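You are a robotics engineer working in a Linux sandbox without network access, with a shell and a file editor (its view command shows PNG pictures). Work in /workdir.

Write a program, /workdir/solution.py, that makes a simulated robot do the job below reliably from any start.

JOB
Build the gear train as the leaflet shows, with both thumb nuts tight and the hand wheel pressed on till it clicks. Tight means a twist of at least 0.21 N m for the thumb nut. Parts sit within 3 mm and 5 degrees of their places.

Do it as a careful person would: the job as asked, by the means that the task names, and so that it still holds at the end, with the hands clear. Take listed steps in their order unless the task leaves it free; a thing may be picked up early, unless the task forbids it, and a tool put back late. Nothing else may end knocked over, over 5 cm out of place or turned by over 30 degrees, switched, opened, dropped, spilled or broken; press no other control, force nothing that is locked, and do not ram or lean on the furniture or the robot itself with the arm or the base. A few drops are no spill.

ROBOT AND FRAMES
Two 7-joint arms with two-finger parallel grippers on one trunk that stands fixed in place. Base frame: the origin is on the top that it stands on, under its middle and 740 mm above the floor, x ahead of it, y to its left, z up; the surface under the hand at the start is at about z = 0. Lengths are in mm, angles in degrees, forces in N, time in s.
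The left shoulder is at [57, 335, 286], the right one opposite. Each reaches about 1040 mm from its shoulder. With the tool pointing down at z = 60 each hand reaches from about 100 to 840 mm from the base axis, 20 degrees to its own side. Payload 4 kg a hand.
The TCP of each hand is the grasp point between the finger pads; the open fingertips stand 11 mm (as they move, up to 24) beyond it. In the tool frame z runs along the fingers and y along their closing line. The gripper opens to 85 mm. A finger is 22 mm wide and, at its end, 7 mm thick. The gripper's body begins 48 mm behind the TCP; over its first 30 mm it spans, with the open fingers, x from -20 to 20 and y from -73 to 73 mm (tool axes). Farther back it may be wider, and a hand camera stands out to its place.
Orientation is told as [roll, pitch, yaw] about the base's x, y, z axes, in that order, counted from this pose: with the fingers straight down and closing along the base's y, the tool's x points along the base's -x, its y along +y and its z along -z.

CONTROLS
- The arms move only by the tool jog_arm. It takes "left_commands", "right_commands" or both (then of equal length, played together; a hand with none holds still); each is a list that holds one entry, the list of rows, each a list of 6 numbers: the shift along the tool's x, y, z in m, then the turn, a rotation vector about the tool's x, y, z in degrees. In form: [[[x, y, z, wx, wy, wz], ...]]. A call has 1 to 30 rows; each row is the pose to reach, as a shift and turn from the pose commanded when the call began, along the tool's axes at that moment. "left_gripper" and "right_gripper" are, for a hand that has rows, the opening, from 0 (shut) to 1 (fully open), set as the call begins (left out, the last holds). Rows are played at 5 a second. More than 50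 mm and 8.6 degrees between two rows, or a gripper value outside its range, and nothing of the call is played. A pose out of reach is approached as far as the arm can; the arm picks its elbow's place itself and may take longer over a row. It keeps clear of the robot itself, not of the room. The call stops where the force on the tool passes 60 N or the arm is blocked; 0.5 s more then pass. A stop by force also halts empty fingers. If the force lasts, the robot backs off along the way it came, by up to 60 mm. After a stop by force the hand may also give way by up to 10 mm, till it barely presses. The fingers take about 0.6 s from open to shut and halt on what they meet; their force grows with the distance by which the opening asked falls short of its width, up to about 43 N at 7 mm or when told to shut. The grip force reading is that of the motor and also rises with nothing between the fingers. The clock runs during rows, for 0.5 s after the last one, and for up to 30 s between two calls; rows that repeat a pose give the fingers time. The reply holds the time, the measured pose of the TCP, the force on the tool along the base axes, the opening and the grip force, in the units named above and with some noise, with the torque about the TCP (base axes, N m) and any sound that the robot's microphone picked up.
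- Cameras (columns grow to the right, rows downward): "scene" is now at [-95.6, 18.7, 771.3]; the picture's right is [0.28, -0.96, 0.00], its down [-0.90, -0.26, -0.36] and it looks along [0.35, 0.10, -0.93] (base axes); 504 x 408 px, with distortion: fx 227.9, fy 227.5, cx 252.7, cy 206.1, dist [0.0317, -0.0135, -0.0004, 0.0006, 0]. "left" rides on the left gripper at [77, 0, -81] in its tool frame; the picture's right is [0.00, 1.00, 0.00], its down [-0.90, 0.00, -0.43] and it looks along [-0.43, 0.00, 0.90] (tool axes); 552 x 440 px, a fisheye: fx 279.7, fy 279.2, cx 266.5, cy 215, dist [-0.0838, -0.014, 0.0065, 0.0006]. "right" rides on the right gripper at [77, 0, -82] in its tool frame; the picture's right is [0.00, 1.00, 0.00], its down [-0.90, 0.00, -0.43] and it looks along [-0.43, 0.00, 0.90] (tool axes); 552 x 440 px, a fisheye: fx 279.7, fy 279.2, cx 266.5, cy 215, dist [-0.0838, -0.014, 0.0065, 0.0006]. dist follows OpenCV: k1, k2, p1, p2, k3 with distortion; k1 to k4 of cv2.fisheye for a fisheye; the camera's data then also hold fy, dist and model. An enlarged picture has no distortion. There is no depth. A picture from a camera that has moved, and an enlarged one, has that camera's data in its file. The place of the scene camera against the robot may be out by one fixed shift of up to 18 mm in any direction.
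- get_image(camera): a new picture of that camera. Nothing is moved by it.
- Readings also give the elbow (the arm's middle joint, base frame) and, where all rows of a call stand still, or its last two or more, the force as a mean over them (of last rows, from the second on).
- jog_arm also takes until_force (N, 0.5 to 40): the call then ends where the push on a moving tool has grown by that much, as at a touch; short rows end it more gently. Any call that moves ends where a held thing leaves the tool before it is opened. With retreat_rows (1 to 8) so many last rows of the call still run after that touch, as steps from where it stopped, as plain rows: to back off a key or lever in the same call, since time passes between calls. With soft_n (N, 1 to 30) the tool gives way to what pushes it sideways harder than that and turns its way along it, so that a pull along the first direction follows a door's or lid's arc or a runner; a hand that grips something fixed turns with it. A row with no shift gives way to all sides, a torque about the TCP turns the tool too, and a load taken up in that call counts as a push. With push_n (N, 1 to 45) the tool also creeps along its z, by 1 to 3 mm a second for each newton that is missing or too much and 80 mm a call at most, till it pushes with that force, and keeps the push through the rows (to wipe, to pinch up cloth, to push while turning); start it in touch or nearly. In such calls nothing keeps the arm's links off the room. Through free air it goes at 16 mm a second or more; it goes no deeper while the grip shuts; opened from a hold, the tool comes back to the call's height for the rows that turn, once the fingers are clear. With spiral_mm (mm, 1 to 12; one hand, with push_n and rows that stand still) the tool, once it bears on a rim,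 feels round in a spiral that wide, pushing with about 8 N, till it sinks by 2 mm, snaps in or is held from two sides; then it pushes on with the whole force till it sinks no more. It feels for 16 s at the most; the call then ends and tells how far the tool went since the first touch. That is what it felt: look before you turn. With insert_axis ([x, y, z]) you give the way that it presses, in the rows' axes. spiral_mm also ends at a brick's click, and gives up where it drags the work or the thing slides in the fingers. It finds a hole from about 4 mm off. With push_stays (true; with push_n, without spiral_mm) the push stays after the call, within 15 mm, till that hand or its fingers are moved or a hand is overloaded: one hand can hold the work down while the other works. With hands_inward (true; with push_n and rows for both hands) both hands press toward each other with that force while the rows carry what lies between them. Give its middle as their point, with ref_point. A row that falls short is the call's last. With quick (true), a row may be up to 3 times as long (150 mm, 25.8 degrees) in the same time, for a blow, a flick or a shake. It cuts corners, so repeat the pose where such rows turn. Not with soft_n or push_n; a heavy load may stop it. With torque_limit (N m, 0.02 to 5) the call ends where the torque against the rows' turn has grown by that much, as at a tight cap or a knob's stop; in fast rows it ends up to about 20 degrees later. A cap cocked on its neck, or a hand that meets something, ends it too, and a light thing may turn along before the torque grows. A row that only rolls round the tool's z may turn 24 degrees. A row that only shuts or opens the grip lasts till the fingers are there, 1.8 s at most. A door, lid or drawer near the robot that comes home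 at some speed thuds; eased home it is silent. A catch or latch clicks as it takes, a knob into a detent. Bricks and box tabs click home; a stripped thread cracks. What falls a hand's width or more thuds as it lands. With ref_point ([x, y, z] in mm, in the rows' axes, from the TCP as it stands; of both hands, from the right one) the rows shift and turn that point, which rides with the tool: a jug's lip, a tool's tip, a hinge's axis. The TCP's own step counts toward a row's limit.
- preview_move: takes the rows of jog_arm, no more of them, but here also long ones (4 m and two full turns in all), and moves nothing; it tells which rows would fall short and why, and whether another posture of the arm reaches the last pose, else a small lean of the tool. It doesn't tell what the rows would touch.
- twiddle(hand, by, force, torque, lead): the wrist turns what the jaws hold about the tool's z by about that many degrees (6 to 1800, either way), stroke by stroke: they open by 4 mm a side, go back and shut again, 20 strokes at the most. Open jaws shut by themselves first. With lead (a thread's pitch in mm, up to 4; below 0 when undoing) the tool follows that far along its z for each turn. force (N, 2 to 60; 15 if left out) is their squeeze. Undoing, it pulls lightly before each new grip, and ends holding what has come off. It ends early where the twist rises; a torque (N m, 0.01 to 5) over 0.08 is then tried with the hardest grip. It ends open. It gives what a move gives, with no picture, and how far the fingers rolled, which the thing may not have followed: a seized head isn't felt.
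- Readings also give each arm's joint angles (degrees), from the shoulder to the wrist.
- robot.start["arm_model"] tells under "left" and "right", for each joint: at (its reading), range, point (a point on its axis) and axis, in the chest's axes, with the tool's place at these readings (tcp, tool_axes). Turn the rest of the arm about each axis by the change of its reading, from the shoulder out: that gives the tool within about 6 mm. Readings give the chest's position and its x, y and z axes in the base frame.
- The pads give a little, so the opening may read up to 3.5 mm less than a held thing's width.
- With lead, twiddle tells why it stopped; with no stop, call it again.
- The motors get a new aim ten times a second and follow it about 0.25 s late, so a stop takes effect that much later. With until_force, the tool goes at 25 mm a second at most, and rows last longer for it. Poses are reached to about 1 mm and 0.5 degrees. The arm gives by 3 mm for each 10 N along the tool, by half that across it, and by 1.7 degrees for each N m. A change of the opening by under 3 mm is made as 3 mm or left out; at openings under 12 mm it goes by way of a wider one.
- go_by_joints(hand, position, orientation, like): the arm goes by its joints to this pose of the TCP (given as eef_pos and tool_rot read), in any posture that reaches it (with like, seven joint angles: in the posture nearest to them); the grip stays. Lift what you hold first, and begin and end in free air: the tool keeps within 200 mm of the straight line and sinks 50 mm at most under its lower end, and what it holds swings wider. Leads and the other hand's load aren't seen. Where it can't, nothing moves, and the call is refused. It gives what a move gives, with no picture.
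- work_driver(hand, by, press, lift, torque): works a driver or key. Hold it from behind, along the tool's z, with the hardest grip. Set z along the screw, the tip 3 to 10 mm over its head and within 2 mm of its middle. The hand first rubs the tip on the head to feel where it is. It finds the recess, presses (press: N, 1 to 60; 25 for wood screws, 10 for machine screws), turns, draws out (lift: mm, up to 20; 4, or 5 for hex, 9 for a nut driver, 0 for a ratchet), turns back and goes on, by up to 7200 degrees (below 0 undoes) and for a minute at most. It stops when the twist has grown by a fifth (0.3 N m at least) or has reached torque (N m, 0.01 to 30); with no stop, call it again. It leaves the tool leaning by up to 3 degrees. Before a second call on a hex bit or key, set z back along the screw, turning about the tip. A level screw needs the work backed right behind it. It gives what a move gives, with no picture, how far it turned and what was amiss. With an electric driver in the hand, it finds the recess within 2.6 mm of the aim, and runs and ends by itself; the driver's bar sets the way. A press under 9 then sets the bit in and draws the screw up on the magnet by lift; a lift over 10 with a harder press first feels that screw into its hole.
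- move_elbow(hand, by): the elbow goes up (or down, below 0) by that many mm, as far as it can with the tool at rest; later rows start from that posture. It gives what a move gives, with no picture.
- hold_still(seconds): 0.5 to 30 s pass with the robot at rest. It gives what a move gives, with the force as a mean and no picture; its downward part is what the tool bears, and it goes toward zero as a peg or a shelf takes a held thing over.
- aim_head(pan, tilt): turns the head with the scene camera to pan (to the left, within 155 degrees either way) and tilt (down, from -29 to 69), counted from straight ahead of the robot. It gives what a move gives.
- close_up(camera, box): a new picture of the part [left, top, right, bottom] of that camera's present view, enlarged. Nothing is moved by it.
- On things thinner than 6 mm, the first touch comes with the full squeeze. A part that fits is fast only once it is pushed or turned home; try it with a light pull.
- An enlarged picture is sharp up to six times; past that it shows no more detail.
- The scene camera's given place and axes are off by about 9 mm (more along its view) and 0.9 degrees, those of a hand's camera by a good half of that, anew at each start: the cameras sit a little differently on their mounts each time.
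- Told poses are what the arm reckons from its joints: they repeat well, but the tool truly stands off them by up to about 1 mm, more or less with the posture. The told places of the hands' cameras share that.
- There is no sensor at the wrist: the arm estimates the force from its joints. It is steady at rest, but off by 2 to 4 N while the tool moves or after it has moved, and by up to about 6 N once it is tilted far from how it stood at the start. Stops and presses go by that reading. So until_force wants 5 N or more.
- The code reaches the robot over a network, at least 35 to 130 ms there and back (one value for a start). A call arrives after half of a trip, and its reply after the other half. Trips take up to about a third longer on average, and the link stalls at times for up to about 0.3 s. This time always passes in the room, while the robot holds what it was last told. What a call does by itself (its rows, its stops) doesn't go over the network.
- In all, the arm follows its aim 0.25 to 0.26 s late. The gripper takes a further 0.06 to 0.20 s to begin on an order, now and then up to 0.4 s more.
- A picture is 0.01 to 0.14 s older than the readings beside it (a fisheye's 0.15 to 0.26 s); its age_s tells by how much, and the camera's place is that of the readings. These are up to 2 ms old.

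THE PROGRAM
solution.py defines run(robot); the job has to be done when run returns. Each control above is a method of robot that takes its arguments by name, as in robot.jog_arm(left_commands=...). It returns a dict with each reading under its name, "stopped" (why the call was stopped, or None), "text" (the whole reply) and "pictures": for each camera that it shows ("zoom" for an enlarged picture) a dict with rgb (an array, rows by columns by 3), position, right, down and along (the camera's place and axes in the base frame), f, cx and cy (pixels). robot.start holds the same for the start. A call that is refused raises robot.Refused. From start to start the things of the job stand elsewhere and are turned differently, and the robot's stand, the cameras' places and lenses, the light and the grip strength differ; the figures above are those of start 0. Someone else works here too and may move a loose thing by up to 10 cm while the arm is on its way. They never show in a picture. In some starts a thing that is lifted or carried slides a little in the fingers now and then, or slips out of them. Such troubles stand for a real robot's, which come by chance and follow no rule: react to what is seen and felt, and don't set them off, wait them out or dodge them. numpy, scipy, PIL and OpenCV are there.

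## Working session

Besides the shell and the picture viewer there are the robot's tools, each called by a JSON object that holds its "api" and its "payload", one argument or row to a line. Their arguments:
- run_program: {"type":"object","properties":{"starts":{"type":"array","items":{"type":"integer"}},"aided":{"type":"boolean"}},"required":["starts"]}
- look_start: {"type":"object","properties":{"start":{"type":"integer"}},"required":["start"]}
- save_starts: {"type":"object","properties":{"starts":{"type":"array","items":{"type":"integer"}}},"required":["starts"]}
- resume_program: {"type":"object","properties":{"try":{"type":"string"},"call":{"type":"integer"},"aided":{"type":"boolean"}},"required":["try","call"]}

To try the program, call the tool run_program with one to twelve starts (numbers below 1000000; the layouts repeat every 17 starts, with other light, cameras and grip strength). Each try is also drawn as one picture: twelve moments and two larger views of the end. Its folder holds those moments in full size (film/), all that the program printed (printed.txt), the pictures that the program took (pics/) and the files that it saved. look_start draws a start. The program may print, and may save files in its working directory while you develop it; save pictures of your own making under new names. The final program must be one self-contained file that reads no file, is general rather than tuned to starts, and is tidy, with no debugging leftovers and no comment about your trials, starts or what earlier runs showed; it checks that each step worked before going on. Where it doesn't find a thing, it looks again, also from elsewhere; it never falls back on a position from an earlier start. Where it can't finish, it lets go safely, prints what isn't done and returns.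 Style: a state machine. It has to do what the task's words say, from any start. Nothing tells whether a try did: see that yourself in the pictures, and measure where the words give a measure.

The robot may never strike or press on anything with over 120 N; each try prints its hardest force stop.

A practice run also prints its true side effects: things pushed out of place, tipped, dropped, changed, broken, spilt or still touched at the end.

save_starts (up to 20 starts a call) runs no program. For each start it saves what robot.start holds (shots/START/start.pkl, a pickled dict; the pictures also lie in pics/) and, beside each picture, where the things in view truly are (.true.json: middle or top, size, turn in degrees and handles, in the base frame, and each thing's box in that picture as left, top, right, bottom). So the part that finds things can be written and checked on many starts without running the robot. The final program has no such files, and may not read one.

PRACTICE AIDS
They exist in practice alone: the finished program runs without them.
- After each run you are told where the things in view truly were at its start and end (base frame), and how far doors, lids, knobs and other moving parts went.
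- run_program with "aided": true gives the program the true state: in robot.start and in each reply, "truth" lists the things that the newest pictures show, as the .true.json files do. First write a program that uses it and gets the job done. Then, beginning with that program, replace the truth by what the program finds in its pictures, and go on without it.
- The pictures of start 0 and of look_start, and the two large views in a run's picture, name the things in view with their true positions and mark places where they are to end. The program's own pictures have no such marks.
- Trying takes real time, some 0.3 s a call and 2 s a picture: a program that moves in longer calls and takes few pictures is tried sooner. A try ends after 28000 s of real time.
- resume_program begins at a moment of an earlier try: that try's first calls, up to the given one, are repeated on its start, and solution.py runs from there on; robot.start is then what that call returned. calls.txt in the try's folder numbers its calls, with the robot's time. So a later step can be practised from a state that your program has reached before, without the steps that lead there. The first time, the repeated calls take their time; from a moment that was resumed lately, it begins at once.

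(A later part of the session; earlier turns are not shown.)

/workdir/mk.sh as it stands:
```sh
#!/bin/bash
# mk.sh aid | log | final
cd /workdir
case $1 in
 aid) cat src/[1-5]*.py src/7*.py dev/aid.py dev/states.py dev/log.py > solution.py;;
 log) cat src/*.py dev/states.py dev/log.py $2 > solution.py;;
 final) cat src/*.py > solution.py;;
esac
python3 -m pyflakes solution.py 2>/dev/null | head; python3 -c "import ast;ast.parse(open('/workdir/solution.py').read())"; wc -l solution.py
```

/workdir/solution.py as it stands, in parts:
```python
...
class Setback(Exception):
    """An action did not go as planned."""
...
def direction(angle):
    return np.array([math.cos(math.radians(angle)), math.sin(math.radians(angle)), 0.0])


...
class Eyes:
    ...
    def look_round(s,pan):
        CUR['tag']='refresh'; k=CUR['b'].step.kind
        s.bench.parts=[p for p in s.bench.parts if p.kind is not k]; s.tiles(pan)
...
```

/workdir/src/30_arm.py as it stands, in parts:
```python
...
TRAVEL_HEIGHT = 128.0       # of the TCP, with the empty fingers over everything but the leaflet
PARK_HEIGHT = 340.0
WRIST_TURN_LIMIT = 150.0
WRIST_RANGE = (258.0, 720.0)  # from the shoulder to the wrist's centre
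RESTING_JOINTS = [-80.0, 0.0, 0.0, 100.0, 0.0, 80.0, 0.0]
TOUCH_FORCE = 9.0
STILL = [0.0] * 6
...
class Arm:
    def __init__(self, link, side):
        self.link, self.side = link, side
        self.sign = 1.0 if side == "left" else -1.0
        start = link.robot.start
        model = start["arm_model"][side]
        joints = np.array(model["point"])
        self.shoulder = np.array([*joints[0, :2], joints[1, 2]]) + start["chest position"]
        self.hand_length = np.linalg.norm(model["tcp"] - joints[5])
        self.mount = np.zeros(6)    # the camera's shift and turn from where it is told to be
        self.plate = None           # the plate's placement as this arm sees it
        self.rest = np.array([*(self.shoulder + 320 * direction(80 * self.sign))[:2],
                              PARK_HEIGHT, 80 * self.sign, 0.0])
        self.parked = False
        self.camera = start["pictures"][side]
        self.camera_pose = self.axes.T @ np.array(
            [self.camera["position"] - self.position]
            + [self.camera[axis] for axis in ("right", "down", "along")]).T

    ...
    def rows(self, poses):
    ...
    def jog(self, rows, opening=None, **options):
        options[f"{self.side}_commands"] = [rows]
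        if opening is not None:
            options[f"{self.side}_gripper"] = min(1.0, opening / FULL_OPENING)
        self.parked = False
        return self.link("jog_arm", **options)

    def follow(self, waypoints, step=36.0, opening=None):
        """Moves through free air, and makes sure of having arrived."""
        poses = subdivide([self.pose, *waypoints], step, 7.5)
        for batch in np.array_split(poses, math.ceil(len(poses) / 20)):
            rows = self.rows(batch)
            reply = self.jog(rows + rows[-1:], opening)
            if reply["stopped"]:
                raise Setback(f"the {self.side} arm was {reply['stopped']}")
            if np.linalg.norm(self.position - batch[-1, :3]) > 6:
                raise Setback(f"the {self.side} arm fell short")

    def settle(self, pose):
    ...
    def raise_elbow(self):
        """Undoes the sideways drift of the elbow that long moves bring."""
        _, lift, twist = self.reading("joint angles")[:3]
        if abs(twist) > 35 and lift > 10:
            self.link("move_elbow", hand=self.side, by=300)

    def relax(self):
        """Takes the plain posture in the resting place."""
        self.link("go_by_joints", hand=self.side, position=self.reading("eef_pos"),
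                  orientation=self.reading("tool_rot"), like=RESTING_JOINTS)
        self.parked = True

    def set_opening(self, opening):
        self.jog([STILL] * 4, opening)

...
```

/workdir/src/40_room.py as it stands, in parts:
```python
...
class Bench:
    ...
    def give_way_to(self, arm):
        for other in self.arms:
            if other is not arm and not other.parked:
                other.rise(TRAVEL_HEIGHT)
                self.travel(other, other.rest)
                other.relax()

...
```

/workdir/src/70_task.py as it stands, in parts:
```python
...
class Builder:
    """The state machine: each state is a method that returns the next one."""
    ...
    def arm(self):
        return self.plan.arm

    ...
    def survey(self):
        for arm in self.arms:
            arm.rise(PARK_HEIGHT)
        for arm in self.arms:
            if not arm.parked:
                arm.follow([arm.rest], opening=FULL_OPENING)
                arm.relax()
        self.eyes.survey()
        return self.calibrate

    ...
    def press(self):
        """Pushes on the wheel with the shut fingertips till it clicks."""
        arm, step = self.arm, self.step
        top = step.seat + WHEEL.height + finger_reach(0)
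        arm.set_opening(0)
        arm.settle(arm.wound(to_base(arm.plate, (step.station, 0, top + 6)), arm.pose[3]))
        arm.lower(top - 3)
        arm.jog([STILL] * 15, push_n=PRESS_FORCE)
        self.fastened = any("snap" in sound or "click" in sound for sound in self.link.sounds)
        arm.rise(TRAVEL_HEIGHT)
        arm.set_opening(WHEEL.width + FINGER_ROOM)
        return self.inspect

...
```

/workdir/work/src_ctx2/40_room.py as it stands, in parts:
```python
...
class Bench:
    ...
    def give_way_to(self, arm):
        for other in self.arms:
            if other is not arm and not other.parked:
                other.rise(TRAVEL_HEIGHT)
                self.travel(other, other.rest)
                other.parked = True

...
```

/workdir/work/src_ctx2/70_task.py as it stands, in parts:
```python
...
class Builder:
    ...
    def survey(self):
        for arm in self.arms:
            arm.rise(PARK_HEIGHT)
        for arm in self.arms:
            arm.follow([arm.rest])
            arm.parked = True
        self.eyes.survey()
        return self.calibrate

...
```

```bash
cd /workdir; d=runs/015_start54/detail.txt; n=$(grep -n "ALIGN bearing" $d | head -1 | cut -d: -f1); tail -n +$n $d | grep -v "seated\|preview\|plan" | cut -c1-330 | sed 's/; the commanded pose is now the measured one//' | awk '/^(ALIGN|SEAT|TIGHTEN|PRESS|INSPECT|SETBACK|RECOVER)/{p=1} /^(FIND|CHOOSE|APPROACH|GRASP|CARRY)/{p=0} p' | head -70
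```

```text
ALIGN bearing bridge cpu 5
  375 572.8 r [224.7 199.3 102.4  90.3  -0. ] w26.0 F[-0.5 -1.9  1. ]    | [225.0, 200.0, 85.0] rel [ 0.7  0.3 17.4] tilt 0 z [82.0, 88.0]
SEAT bearing bridge cpu 5
  376 575.1 r [224.8 199.9  73.5  90.3  -0.1] w26.0 F[-1.1 -2.4  4.7] {'until_force': 9.0}   | [225.0, 200.0, 56.0] rel [ 0.1  0.2 17.5] tilt 0 z [53.0, 59.0]
  377 577.1 r [224.8 199.8  73.4  90.3  -0.1] w40.4 F[-1.1 -2.3 -0.1] {'right_gripper': 0.47058823529411764}   | [225.0, 200.0, 56.0] rel [ 0.2  0.2 17.4] tilt 0 z [53.0, 59.0]
  378 578.2 r [224.7 199.5 125.7  90.3  -0.1] w40.4 F[-0.4 -1.5 -0.2]    | [225.0, 200.0, 56.0] rel [ 0.6  0.4 69.7] tilt 0 z [53.0, 59.0]
INSPECT bearing bridge cpu 5
SETBACK the right arm was stopped in row 3 (right hand): the held thing left the tool
RECOVER thumb nut cpu 5
  399 607.1 r [139.  136.9 124.2 109.3   0.4] w16.0 F[-0.4 -1.4  0. ] {'right_gripper': 0.18823529411764706}   | [124.0, 147.0, 8.0] rel [ 13.7 -10.4 116.3] tilt 0 z [0.0, 15.0]
  400 608.0 r [138.9 136.6 128.7 109.3   0.4] w16.0 F[ 0.  -0.5  0.4]    | [124.0, 147.0, 8.0] rel [ 13.9 -10.2 120.8] tilt 0 z [0.0, 15.0]
  401 612.9 r [ 257.5 -119.1  290.9  -36.4    0.1] w16.0 F[-0.9 -1.1  0.4]    | [322.0, 6.0, 8.0] rel [ -22.8 -137.   283.8] tilt 0 z [0.0, 15.0]
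  402 617.6 r [ 114.7 -644.4  341.6  -79.9    0.2] w16.0 F[ 0.3 -1.2 -0.1]    | [322.0, 6.0, 8.0] rel [-605.1 -318.7  330.9] tilt 0 z [0.0, 15.0]
   go_by_joints [-70.8   0.9   9.5  99.3   0.1  79.6   0.2] 
CALIBRATE thumb nut cpu 6
ALIGN thumb nut cpu 6
  433 656.9 r [225.3 297.9 104.   89.9   0.5] w28.0 F[-1.1 -1.5 -1.1]    | [226.0, 298.0, 86.0] rel [-0.1  0.7 18. ] tilt 1 z [78.0, 94.0]
SEAT thumb nut cpu 6
  434 658.5 r [225.2 298.4  97.5  89.9   0.6] w28.0 F[-1.5 -0.9  2.3] {'until_force': 9.0} row 5 (right hand): the force on the tool changed by as much as was asked; the commanded p  | [226.0, 299.0, 80.0] rel [ 0.4  0.8 17.5] tilt 0 z [72.0, 87.0]
  435 669.0 r [224.6 297.9  91.1  89.3   0.7] w28.0 F[ 1.4 -0.5  0.1] {'push_n': 10, 'spiral_mm': 3} stopped in row 5 (right hand): it sank and bears again, or is hel ['the right tool went since the first touch: [-0.1, -0.1, -0.5]'] | [225.0, 298.0, 74.0] rel [-0.1  0.3 17.1] tilt 0 z [66.0, 81.0]
TIGHTEN thumb nut cpu 6
  436 731.4 r [ 223.6  298.5   86.9 -100.8   -0.2] w41.2 F[-0.3 -0.4  1.2] {'by': 1800, 'force': 15, 'torque': 0.3, 'lead': 1.25}  ['fingers rolled: 910.0', 'strokes: 6'] | [225.0, 298.0, 71.0] rel [ 0.3 -1.2 15.9] tilt 0 z [63.0, 78.0]
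  437 803.3 r [ 224.5  297.8   84.  -101.     0.7] w41.2 F[0.3 0.3 1.6] {'by': 1800, 'force': 15, 'torque': 0.3, 'lead': 1.25}  ['fingers rolled: 900.0', 'strokes: 6'] | [225.0, 298.0, 67.0] rel [-0.5 -0.5 17. ] tilt 0 z [60.0, 75.0]
  438 842.2 r [224.4 298.3  82.4 -16.5   0.1] w41.2 F[-0.2 -0.5 -1.1] {'by': 1800, 'force': 15, 'torque': 0.3, 'lead': 1.25} the twist at the wrist rose to the torque asked for ['fingers rolled: 322.0', 'strokes: 4', 'stopped: the twist at the wrist rose to the torque asked for'] | [225.0, 298.0, 66.0] rel [ 0.6  0.1 16.4] tilt 
  439 843.6 r [224.4 298.3  82.5 -16.5   0.1] w41.2 F[-0.1 -0.6 -1.1] {'right_gripper': 0.49411764705882355}   | [225.0, 298.0, 66.0] rel [ 0.6  0.1 16.5] tilt 0 z [59.0, 74.0]
  440 844.7 r [224.1 298.3 128.  -16.5   0.1] w41.2 F[-0.7 -1.2 -0.2]    | [225.0, 298.0, 66.0] rel [ 0.8  0.  62. ] tilt 0 z [59.0, 74.0]
INSPECT thumb nut cpu 6
ALIGN thumb nut cpu 6
  463 871.2 r [224.8 102.2 104.   89.8  -0.3] w27.6 F[ 0.1 -1.1  0.6]    | [225.0, 101.0, 85.0] rel [-1.1  0.2 19. ] tilt 0 z [78.0, 93.0]
SEAT thumb nut cpu 6
  464 872.7 r [224.9 102.7  92.3  89.8  -0.3] w27.2 F[-1.7 -2.2  5.7] {'until_force': 9.0}   | [225.0, 102.0, 74.0] rel [-0.6  0.2 18.3] tilt 0 z [66.0, 81.0]
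TIGHTEN thumb nut cpu 6
  465 935.8 r [ 225.3  102.3   90.  -130.3    0.1] w40.4 F[ 1.2 -1.  -0.2] {'by': 1800, 'force': 15, 'torque': 0.3, 'lead': 1.25}  ['fingers rolled: 940.0', 'strokes: 6'] | [225.0, 102.0, 70.0] rel [ 0.4 -0.2 20. ] tilt 0 z [63.0, 78.0]
  466 1007.4 r [ 224.6  101.9   87.8 -130.5   -0.6] w40.4 F[-0.1 -1.3  0.7] {'by': 1800, 'force': 15, 'torque': 0.3, 'lead': 1.25}  ['fingers rolled: 900.0', 'strokes: 6'] | [225.0, 102.0, 67.0] rel [-0.1 -0.2 20.8] tilt 0 z [60.0, 75.0]
  467 1046.6 r [224.8 102.2  86.5 -42.   -0.1] w40.4 F[-0.5 -1.2  0.8] {'by': 1800, 'force': 15, 'torque': 0.3, 'lead': 1.25} the twist at the wrist rose to the torque asked for ['fingers rolled: 328.0', 'strokes: 4', 'stopped: the twist at the wrist rose to the torque asked for'] | [225.0, 102.0, 66.0] rel [ 0.3  0.2 20.5] tilt
  468 1048.0 r [224.8 102.1  86.5 -42.   -0.1] w40.4 F[-0.5 -1.1  0.9] {'right_gripper': 0.49411764705882355}   | [225.0, 102.0, 66.0] rel [ 0.3  0.1 20.5] tilt 0 z [59.0, 74.0]
  469 1049.1 r [224.4 102.5 128.5 -42.    0. ] w40.4 F[-0.4 -1.   0.5]    | [225.0, 102.0, 66.0] rel [ 0.8  0.3 62.5] tilt 0 z [59.0, 74.0]
INSPECT thumb nut cpu 6
ALIGN hand wheel cpu 6
  494 1092.3 l [224.8 145.8 111.3 -89.9   0.3] w35.6 F[-1.1  0.5 -2. ]    | [225.0, 146.0, 92.0] rel [-0.3 -0.1 19.3] tilt 0 z [80.0, 103.0]
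SEAT hand wheel cpu 6
  495 1093.5 l [225.3 146.1 105.1 -89.9   0.3] w35.6 F[ 0.7  1.7 -2.6] {'until_force': 9.0}  row 3 (left hand): the force on the tool changed by as much as was asked; the commanded p  | [226.0, 146.0, 86.0] rel [ 0.  -0.6 19.1] tilt 0 z [75.0, 97.0]
  496 1096.7 l [225.  146.1  97.6 -90.    0.4] w35.6 F[-0.8  1.7 -0.8] {'push_n': 10, 'spiral_mm': 3} stopped in row 5 (left hand): it sank and bears again, or is hel ['the left tool went since the first touch: [-0.3, 0.0, -7.6]'] | [225.0, 146.0, 78.0] rel [-0.  -0.1 19.6] tilt 0 z [67.0, 89.0]
  497 1098.2 l [225.  146.1  97.6 -90.    0.4] w48.8 F[-0.9  1.6 -1.6] {'left_gripper': 0.5764705882352941}   | [225.0, 146.0, 78.0] rel [-0.  -0.  19.6] tilt 0 z [67.0, 89.0]
  498 1099.2 l [225.6 145.9 128.3 -90.    0.4] w48.8 F[-1.6  1.5 -3.1]    | [225.0, 146.0, 78.0] rel [-0.5  0.5 50.3] tilt 0 z [67.0, 89.0]
PRESS hand wheel cpu 6
  499 1101.0 l [225.5 145.9 128.2 -90.    0.4] w0.0 F[-1.6  1.6 -3.1] {'left_gripper': 0.0}   | [225.0, 146.0, 78.0] rel [-0.5  0.4 50.2] tilt 0 z [67.0, 89.0]
  500 1101.9 l [224.4 145.9 117.2 -90.   -0.1] w0.0 F[ 0.5  2.4 -2.3]    | [225.0, 146.0, 78.0] rel [-0.  -0.7 39.2] tilt 0 z [67.0, 89.0]
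  501 1102.8 l [224.5 145.7 117.4 -90.   -0.1] w0.0 F[ 0.4  2.3 -2.4]    | [225.0, 146.0, 78.0] rel [-0.2 -0.6 39.4] tilt 0 z [67.0, 89.0]
  502 1104.3 l [225.6 145.2 113.2 -90.   -0.1] w0.0 F[-0.5  1.1 -2.3] {'until_force': 9.0}  row 4 (left hand): the force on the tool changed by as much as was asked; the commanded p  | [225.0, 146.0, 78.0] rel [-0.7  0.5 35.2] tilt 0 z [67.0, 89.0]
  503 1107.8 l [226.6 144.4 111.5 -90.   -0.4] w0.0 F[-3.6  6.3 44.2] {'push_n': 45.0}  ['heard: snap'] | [226.0, 145.0, 77.0] rel [-0.4  0.8 34.5] tilt 1 z [65.0, 88.0]
  504 1108.8 l [225.1 145.3 112.6 -90.   -0.1] w0.0 F[ 0.1  2.6 -2.3]    | [225.0, 146.0, 77.0] rel [-0.6  0.  35.6] tilt 0 z [66.0, 88.0]
SETBACK the left arm fell short
RECOVER hand wheel cpu 6
  505 1110.3 l [225.1 145.3 112.6 -90.   -0.1] w16.0 F[ 0.1  2.5 -2.3] {'left_gripper': 0.18823529411764706}   | [225.0, 146.0, 77.0] rel [-0.6  0.  35.6] tilt 0 z [66.0, 88.0]
  506 1111.3 l [225.6 145.3 128.7 -90.   -0.1] w16.0 F[-0.3  1.7 -2.3]    | [225.0, 146.0, 77.0] rel [-0.6  0.5 51.7] tilt 0 z [66.0, 88.0]
  507 1114.9 l [221.7 391.1 256.4  13.5  -0.2] w16.0 F[-0.2  3.1 -4.3]    | [225.0, 146.0, 77.0] rel [-53.4 238.5 180.4] tilt 0 z [66.0, 88.0]
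  508 1118.4 l [115.1 645.4 340.4  80.2   0.2] w16.0 F[-0.9  0.6 -3.3]    | [225.0, 146.0, 77.0] rel [-474.3  193.8  261.4] tilt 0 z [66.0, 88.0]
   go_by_joints [-48.1   0.5  32.7 100.   -0.2  79.4   0.7] 
CALIBRATE hand wheel cpu 7
```

```bash
cd /workdir; for s in 54 64; do grep -B7 -A7 '!!SLIDE' runs/015_start$s/detail.txt | cut -c1-215 | sed 's/; the commanded pose is now the measured one//' | grep -v "^--" | head -34; done; grep -B8 -A3 'left the tool' runs/015_start62/detail.txt | cut -c1-250|head -14;  for s in 54 61 62 64 66 57; do echo $s $(grep -c 'preview' runs/015_start$s/detail.txt) $(grep -c move_elbow runs/015_start$s/detail.txt) $(grep -c spiral_mm runs/015_start$s/detail.txt) $(tail -1 runs/015_start$s/detail.txt); done; grep -h 'preview' runs/015*/detail.txt | sed 's/.*(row [0-9]*: //; s/; short.*//' | sort | uniq -c | sort -rn | head; grep -h "move_elbow\|go_by" runs/015_start54/detail.txt | head -24
```

```text
GRASP green gear cpu 4
  232 369.8 l [227.1 461.5  72.1  44.9  -9.7] w31.6 F[ 1.9 -1.  -1.9]    | [226.0, 460.0, 15.0] rel [ 7.8  0.6 56.6] tilt 0 z [0.0, 30.0]
  233 370.8 l [228.  461.7  72.1  45.  -10.1] w31.6 F[-0.3  0.2 -2.5]    | [226.0, 460.0, 15.0] rel [ 7.4 -0.3 56.7] tilt 0 z [0.0, 30.0]
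  234 372.9 l [227.9 461.9  47.1  45.  -10.1] w31.6 F[ 0.4  0.9 -1.4] {'until_force': 9.0}   | [226.0, 460.0, 15.0] rel [ 3.  -0.1 32.1] tilt 0 z [0.0, 30.0]
  235 374.6 l [228.  461.9  47.2  45.  -10.1] w14.0 F[ 0.4  1.  -1.2] {'left_gripper': 0.0}   | [226.0, 460.0, 15.0] rel [ 2.9 -0.1 32.2] tilt 0 z [0.0, 30.0]
  238 377.5 l [227.5 461.5 145.2  45.  -10.1] w14.0 F[ 0.5  0.5 -3.8]    | [226.0, 460.0, 113.0] rel [ 3.6 -0.1 32.1] tilt 0 z [98.0, 128.0]
CARRY green gear cpu 4
  241 382.4 l [311.2 416.  145.1 -62.6 -10.2] w14.0 F[-1.4 -0.8 -1.8]    | [311.0, 418.0, 116.0] rel [ 3.3 -0.6 29. ] tilt 1 z [100.0, 132.0] !!SLIDE
  242 386.0 l [105.1 138.5 145.6 -70.2 -10.3] w14.0 F[ 0.2  0.2 -0.7]    | [105.0, 140.0, 116.0] rel [ 3.9 -0.4 29.4] tilt 1 z [101.0, 132.0]
SET_DOWN green gear cpu 4
  245 388.0 l [105.5 136.9 145.4 -70.2  -9.8] w14.0 F[-0.2  0.9 -2.2]    | [105.0, 138.0, 116.0] rel [ 3.8  0.1 29.2] tilt 1 z [101.0, 132.0]
  246 393.9 l [105.6 137.4  44.9 -70.2  -9.8] w14.0 F[-1.1 -1.5 -1.5] {'until_force': 9.0}   | [105.0, 139.0, 16.0] rel [ 3.2 -0.  28.8] tilt 1 z [0.0, 31.0]
  247 395.5 l [105.6 137.2  44.9 -69.9  -9.8] w28.8 F[ 0.1 -1.3 -1.6] {'left_gripper': 0.3411764705882353}   | [105.0, 138.0, 15.0] rel [ 4.1  0.2 29.6] tilt 0 z [0.0, 30.0]
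  248 396.8 l [105.4 137.1 128.1 -69.9  -9.7] w28.8 F[ 0.7  0.2 -1.6]    | [105.0, 138.0, 15.0] rel [ 18.1   0.1 111.6] tilt 0 z [0.0, 30.0]
FIND green gear cpu 4
GRASP thumb nut cpu 5
  389 592.7 r [ 47.7 201.2  71.8 210.2   0.2] w44.4 F[-1.2 -0.5  1.2]    | [48.0, 201.0, 8.0] rel [-0.4 -0.4 63.8] tilt 0 z [0.0, 15.0]
  390 595.8 r [ 47.5 200.6  26.  210.2   0.2] w44.4 F[-0.4 -1.7  1.3] {'until_force': 9.0}   | [48.0, 201.0, 8.0] rel [-0.7  0.1 18. ] tilt 0 z [0.0, 15.0]
  391 597.4 r [ 47.5 200.7  26.2 210.2   0.2] w28.0 F[-0.3 -1.7  1.4] {'right_gripper': 0.0}   | [48.0, 201.0, 8.0] rel [-0.6 -0.1 18.2] tilt 0 z [0.0, 15.0]
  394 600.2 r [ 48.  201.3 124.5 210.2   0.3] w28.0 F[ 0.3  0.2 -1.8]    | [49.0, 201.0, 106.0] rel [-0.8 -0.7 18.5] tilt 0 z [98.0, 113.0]
CARRY thumb nut cpu 5
  397 604.6 r [124.4 147.3 123.9 125.5   0.1] w28.0 F[ 0.6 -0.3  0.4]    | [125.0, 147.0, 105.0] rel [-0.6  0.2 18.9] tilt 0 z [98.0, 113.0]
  398 605.6 r [139.  137.  124.6 109.2   0.5] w0.0 F[-0.2 -1.6  0.6]  stopped in row 3 (right hand): the held thi ['heard: thud'] | [122.0, 143.0, 9.0] rel [ 10.2 -13.5 115.8] tilt 9 z [-2.0, 19.0] !!SLIDE
SETBACK the right arm was stopped in row 3 (right hand): the held thing left the tool
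RECOVER thumb nut cpu 5
  399 607.1 r [139.  136.9 124.2 109.3   0.4] w16.0 F[-0.4 -1.4  0. ] {'right_gripper': 0.18823529411764706}   | [124.0, 147.0, 8.0] rel [ 13.7 -10.4 116.3] tilt 0 z [0.0, 15.0]
  400 608.0 r [138.9 136.6 128.7 109.3   0.4] w16.0 F[ 0.  -0.5  0.4]    | [124.0, 147.0, 8.0] rel [ 13.9 -10.2 120.8] tilt 0 z [0.0, 15.0]
  401 612.9 r [ 257.5 -119.1  290.9  -36.4    0.1] w16.0 F[-0.9 -1.1  0.4]    | [322.0, 6.0, 8.0] rel [ -22.8 -137.   283.8] tilt 0 z [0.0, 15.0]
  402 617.6 r [ 114.7 -644.4  341.6  -79.9    0.2] w16.0 F[ 0.3 -1.2 -0.1]    | [322.0, 6.0, 8.0] rel [-605.1 -318.7  330.9] tilt 0 z [0.0, 15.0]
   go_by_joints [-70.8   0.9   9.5  99.3   0.1  79.6   0.2] 
  98 159.5 l [524.2 175.4  76.8 -30.1  -0.4] w29.5 F[-0.4 -1.4  0.2]    | [524.0, 175.0, 20.0] rel [ 0.4  0.5 56.8] tilt 0 z [0.0, 40.0]
  99 161.8 l [523.9 174.8  45.5 -30.1  -0.4] w29.5 F[-2.5 -0.8  0.7] {'until_force': 9.0}   | [524.0, 175.0, 20.0] rel [ 0.2 -0.2 25.5] tilt 0 z [0.0, 40.0]
  100 163.6 l [523.8 174.8  45.5 -30.1  -0. ] w14.4 F[-2.3 -0.9  1. ] {'left_gripper': 0.0}   | [524.0, 175.0, 20.0] rel [ 0.1 -0.1 25.5] tilt 0 z [0.0, 40.0]
  103 166.5 l [524.  175.  143.6 -30.1  -0.1] w14.4 F[-0.6 -1.9 -1.3]    | [524.0, 175.0, 119.0] rel [ 0.  -0.2 24.6] tilt 1 z [98.0, 139.0]
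CARRY yellow gear cpu 2
  106 170.8 l [314.3 136.5 143.2  45.3   0.3] w14.4 F[-1.5 -1.5 -0.1]    | [314.0, 136.0, 118.0] rel [-0.7  0.2 25.2] tilt 0 z [98.0, 138.0]
ALIGN yellow gear cpu 2
  109 172.9 l [313.4 136.9 113.2  44.7  -0.1] w14.4 F[-0.7 -0.7  0.6]    | [313.0, 135.0, 88.0] rel [-1.6  1.  25.2] tilt 1 z [67.0, 108.0] !!SLIDE
SEAT yellow gear cpu 2
  110 174.3 l [313.4 137.3 107.2  44.7  -0.1] w14.4 F[-1.1 -1.2  0.9] {'until_force': 9.0}  row 4 (left hand): the force on the tool changed by as much as was asked; the commanded p  | [313.0, 136.0, 82.0] rel [-1.2
  111 186.2 l [313.5 137.9  57.2  44.8  -0.3] w13.9 F[-0.6 -2.1  1.7] {'push_n': 10, 'spiral_mm': 3} stopped in row 5 (left hand): it sank and bears again, or is hel ['the left tool went since the first touch: [-0.3
  112 187.8 l [313.5 137.8  57.2  44.8  -0.3] w28.8 F[-0.8 -2.4  1.4] {'left_gripper': 0.3411764705882353}   | [313.0, 136.0, 32.0] rel [-1.5  0.5 25.2] tilt 0 z [12.0, 52.0]
  113 188.9 l [312.8 137.9 127.9  44.9  -0.2] w28.8 F[-1.7 -0.9  1.6]    | [313.0, 136.0, 32.0] rel [-0.9  1.5 95.9] tilt 0 z [12.0, 52.0]
INSPECT yellow gear cpu 2
   seated? [{'name': 'yellow gear', 'centre': [313.0, 136.0, 32.0], 'size': [52.0, 52.0, 40.0], 'yaw': -65.0, 'tilt': 0, 'foot_top_z': [12.0, 52.0]}]
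  209 314.9 l [ 266.2  -60.1   38.6 -209.5   -0.3] w17.2 F[-3.  -0.8  0.5] {'left_gripper': 0.0}   | [267.0, -61.0, 21.0] rel [-1.  -0.4 17.6] tilt 0 z [0.0, 43.0]
  212 317.7 l [ 266.9  -59.7  137.2 -209.5   -0.3] w17.2 F[-1.6 -1.1 -0.4]    | [268.0, -61.0, 120.0] rel [-1.5 -0.6 17.2] tilt 0 z [98.0, 141.0]
CARRY long pillar cpu 2
   move_elbow [ 51.   30.1 -15.9 101.9  10.5  49.1 137.9] 
  216 324.9 l [319.5  66.7 136.8 -82.7  -0.3] w17.2 F[-1.7 -1.9  0.2]    | [320.0, 67.0, 119.0] rel [-0.1 -0.5 17.8] tilt 0 z [98.0, 141.0]
  217 329.0 l [370.2 194.  136.7  45.2   0. ] w17.2 F[-0.7 -2.5  1.4]    | [370.0, 194.0, 119.0] rel [-0.1 -0.1 17.7] tilt 1 z [97.0, 140.0]
ALIGN long pillar cpu 3
  220 331.0 l [370.2 194.7 116.5  45.1  -0.5] w17.2 F[-2.4 -2.5  0.9]    | [370.0, 195.0, 98.0] rel [ 0.2 -0.5 18.5] tilt 1 z [77.0, 120.0] !!SLIDE
  221 332.0 l [370.5 193.5 116.4  45.1  -0.5] w17.2 F[-2.7 -2.1  0.2]    | [370.0, 193.0, 99.0] rel [-0.6  0.1 17.4] tilt 0 z [77.0, 120.0]
SEAT long pillar cpu 3
  222 333.9 l [370.6 193.4  98.3  45.1  -0.5] w17.2 F[-1.5 -1.9  1. ] {'until_force': 9.0}  row 7 (left hand): the force on the tool changed by as much as was asked; the commanded p  | [370.0, 194.0, 80.0] rel [ 0.2
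  223 341.1 l [369.7 192.5  49.3  45.   -0.3] w17.2 F[-0.9 -1.3  0.1] {'push_n': 10, 'spiral_mm': 3} stopped in row 5 (left hand): it sank and bears again, or is hel ['the left tool went since the first touch: [-0.8
  224 342.7 l [369.7 192.4  49.3  44.9  -0.3] w31.6 F[-0.9 -1.4 -0.3] {'left_gripper': 0.3764705882352941}   | [370.0, 193.0, 31.0] rel [ 0.7 -0.2 18.3] tilt 0 z [10.0, 53.0]
  225 344.0 l [370.3 192.1 127.7  45.   -0.2] w31.6 F[-0.3 -0.8  1.1]    | [370.0, 193.0, 31.0] rel [ 0.8 -0.8 96.7] tilt 0 z [10.0, 53.0]
INSPECT long pillar cpu 3
  165 246.3 l [  44.6 -180.6  128.2 -134.8    0.1] w28.4 F[-0.3  0.5  0.1] {'left_gripper': 0.32941176470588235}   | [43.0, -180.0, 32.0] rel [ 0.5  1.2 96.2] tilt 0 z [0.0, 64.0]
  168 248.4 l [  43.1 -179.6  123.2 -135.2   -0.2] w28.4 F[ 0.4 -0.3  0.8]    | [43.0, -180.0, 32.0] rel [ 0.7 -0.1 91.2] tilt 0 z [0.0, 64.0]
  169 250.4 l [  42.7 -180.2   99.8 -135.2   -0.2] w28.4 F[-0.1  0.   1.6] {'until_force': 9.0}   | [43.0, -180.0, 32.0] rel [-0.1  0.  67.8] tilt 0 z [0.0, 64.0]
GRASP blue pinion cpu 2
  172 252.5 l [  42.7 -180.2  100.  -134.7   -0.2] w28.4 F[0.  0.4 1.3]    | [43.0, -180.0, 32.0] rel [-0.1  0.  68. ] tilt 0 z [0.0, 64.0]
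  173 255.0 l [  42.6 -180.2   66.1 -134.7   -0.2] w28.4 F[-1.1 -1.2  0.2] {'until_force': 9.0}   | [43.0, -180.0, 32.0] rel [-0.3 -0.1 34.1] tilt 0 z [0.0, 64.0]
  174 256.8 l [  42.8 -180.3   66.2 -134.8    0.1] w12.1 F[-0.5 -2.3  0.6] {'left_gripper': 0.0}   | [43.0, -180.0, 32.0] rel [-0.4  0.  34.2] tilt 0 z [0.0, 64.0]
  177 259.3 l [  42.8 -180.   154.3 -134.7    0.3] w0.0 F[-0.4 -0.4  0.1]  stopped in row 5 (left hand): the held thi  | [41.0, -180.0, 32.0] rel [  0.6   1.7 122.3] tilt 1 z [0.0, 64.0]
SETBACK the left arm was stopped in row 5 (left hand): the held thing left the tool; the commanded pose is now the measured one
RECOVER blue pinion cpu 2
  178 260.9 l [  42.7 -180.1  154.2 -134.7    0.2] w16.0 F[-0.3 -0.3 -0.2] {'left_gripper': 0.18823529411764706}   | [41.0, -180.0, 32.0] rel [  0.7   1.5 122.2] tilt 0 z [0.0, 64.0]
   move_elbow [87.7 35.4 -6.6 86.6  4.4 57.9 39.3] 
54 2 6 2 END cpu 6.901571579
61 0 3 3 END cpu 7.459367676
62 8 5 2 END cpu 4.770573447
64 0 3 6 END cpu 4.428481858
66 0 5 7 END cpu 4.595047838
57 0 13 6 END cpu 4.845767878
     10 the arm would meet the robot's body
   go_by_joints [-55.8   0.9  25.2  99.6  -0.5  79.5   1. ] 
   go_by_joints [ -1.   -1.   79.5 100.7   1.3  79.3   0.5] 
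   go_by_joints [-69.3   1.3  11.5  99.6  -0.3  79.2   1.2] 
   move_elbow [ 68.8  38.4  -9.1  75.9   6.3  66.2 -67.4] 
   move_elbow [65.3 38.1 -3.9 76.1  2.7 65.9 61.4] 
   go_by_joints [-70.8   1.5   9.1  99.3   0.1  79.3  -0.1] 
   move_elbow [ 66.8  21.9  -7.8 117.8   4.6  41.   -7.6] 
   go_by_joints [-67.3   1.6  13.4  99.3  -0.6  79.7   0.9] 
   go_by_joints [-63.8   0.9  16.6  99.5  -0.1  79.4   0.6] 
   move_elbow [ 38.7  16.2 -43.2 135.3  13.1  43.3 -22.1] 
   go_by_joints [-31.1   0.   49.6 100.4   0.3  79.4   0.6] 
   move_elbow [ 64.4  66.   -3.8  26.3   3.7  87.6 113.9] 
   go_by_joints [-70.8   0.9   9.5  99.3   0.1  79.6   0.2] 
   move_elbow [ 71.7  35.7 -16.5  94.7  12.5  51.1 -18.2] 
   go_by_joints [-69.8   1.3  10.8  99.4  -0.2  79.5   1.1] 
   go_by_joints [-48.1   0.5  32.7 100.   -0.2  79.4   0.7] 
```

```bash
cd /workdir; python3 - <<'E'
p='src/30_arm.py'; s=open(p).read()
a=s.index('    def relax(self)'); b=s.index('    def set_opening')
s=s[:a]+s[b:]
s=s.replace('RESTING_JOINTS = [-80.0, 0.0, 0.0, 100.0, 0.0, 80.0, 0.0]\n','').replace('PARK_HEIGHT = 340.0','PARK_HEIGHT = 320.0').replace('320 * direction(80','370 * direction(80').replace('lift > 10','lift > 5')
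s=s.replace('''            rows = self.rows(batch)
            reply = self.jog(rows + rows[-1:], opening)
            if reply["stopped"]:
                raise Setback(f"the {self.side} arm was {reply['stopped']}")
            if np.linalg.norm(self.position - batch[-1, :3]) > 6:
                raise Setback(f"the {self.side} arm fell short")
''','''            rows = self.rows(batch)
            reply = self.jog(rows + rows[-1:], opening)
            if reply["stopped"]:
                raise Setback(f"the {self.side} arm was {reply['stopped'].split(';')[0]}")
            if np.linalg.norm(self.position - batch[-1, :3]) > 6:
                raise Setback(f"the {self.side} arm fell short")
''')
open(p,'w').write(s)
p='src/40_room.py'; s=open(p).read()
s=s.replace("other.relax()","other.parked = True"); open(p,'w').write(s)
p='src/70_task.py'; s=open(p).read()
s=s.replace("arm.relax()","arm.parked = True")
s=s.replace('''        self.fastened = any("snap" in sound or "click" in sound for sound in self.link.sounds)
''','''        arm.jog([[0.0, 0.0, -0.008 * row, 0.0, 0.0, 0.0] for row in (1, 2, 3, 3)])
        self.fastened = any("snap" in sound or "click" in sound for sound in self.link.sounds)
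''')
open(p,'w').write(s)
E
./mk.sh aid; cat >> solution.py <<'E'
def _f(self):
    for pan in (60,-60): self.eyes.look_round(pan) if self.bench.give_way_to(None) is None else 0
    self.steps=[]
Builder.find=_f
E
```

```text
1202 solution.py
```

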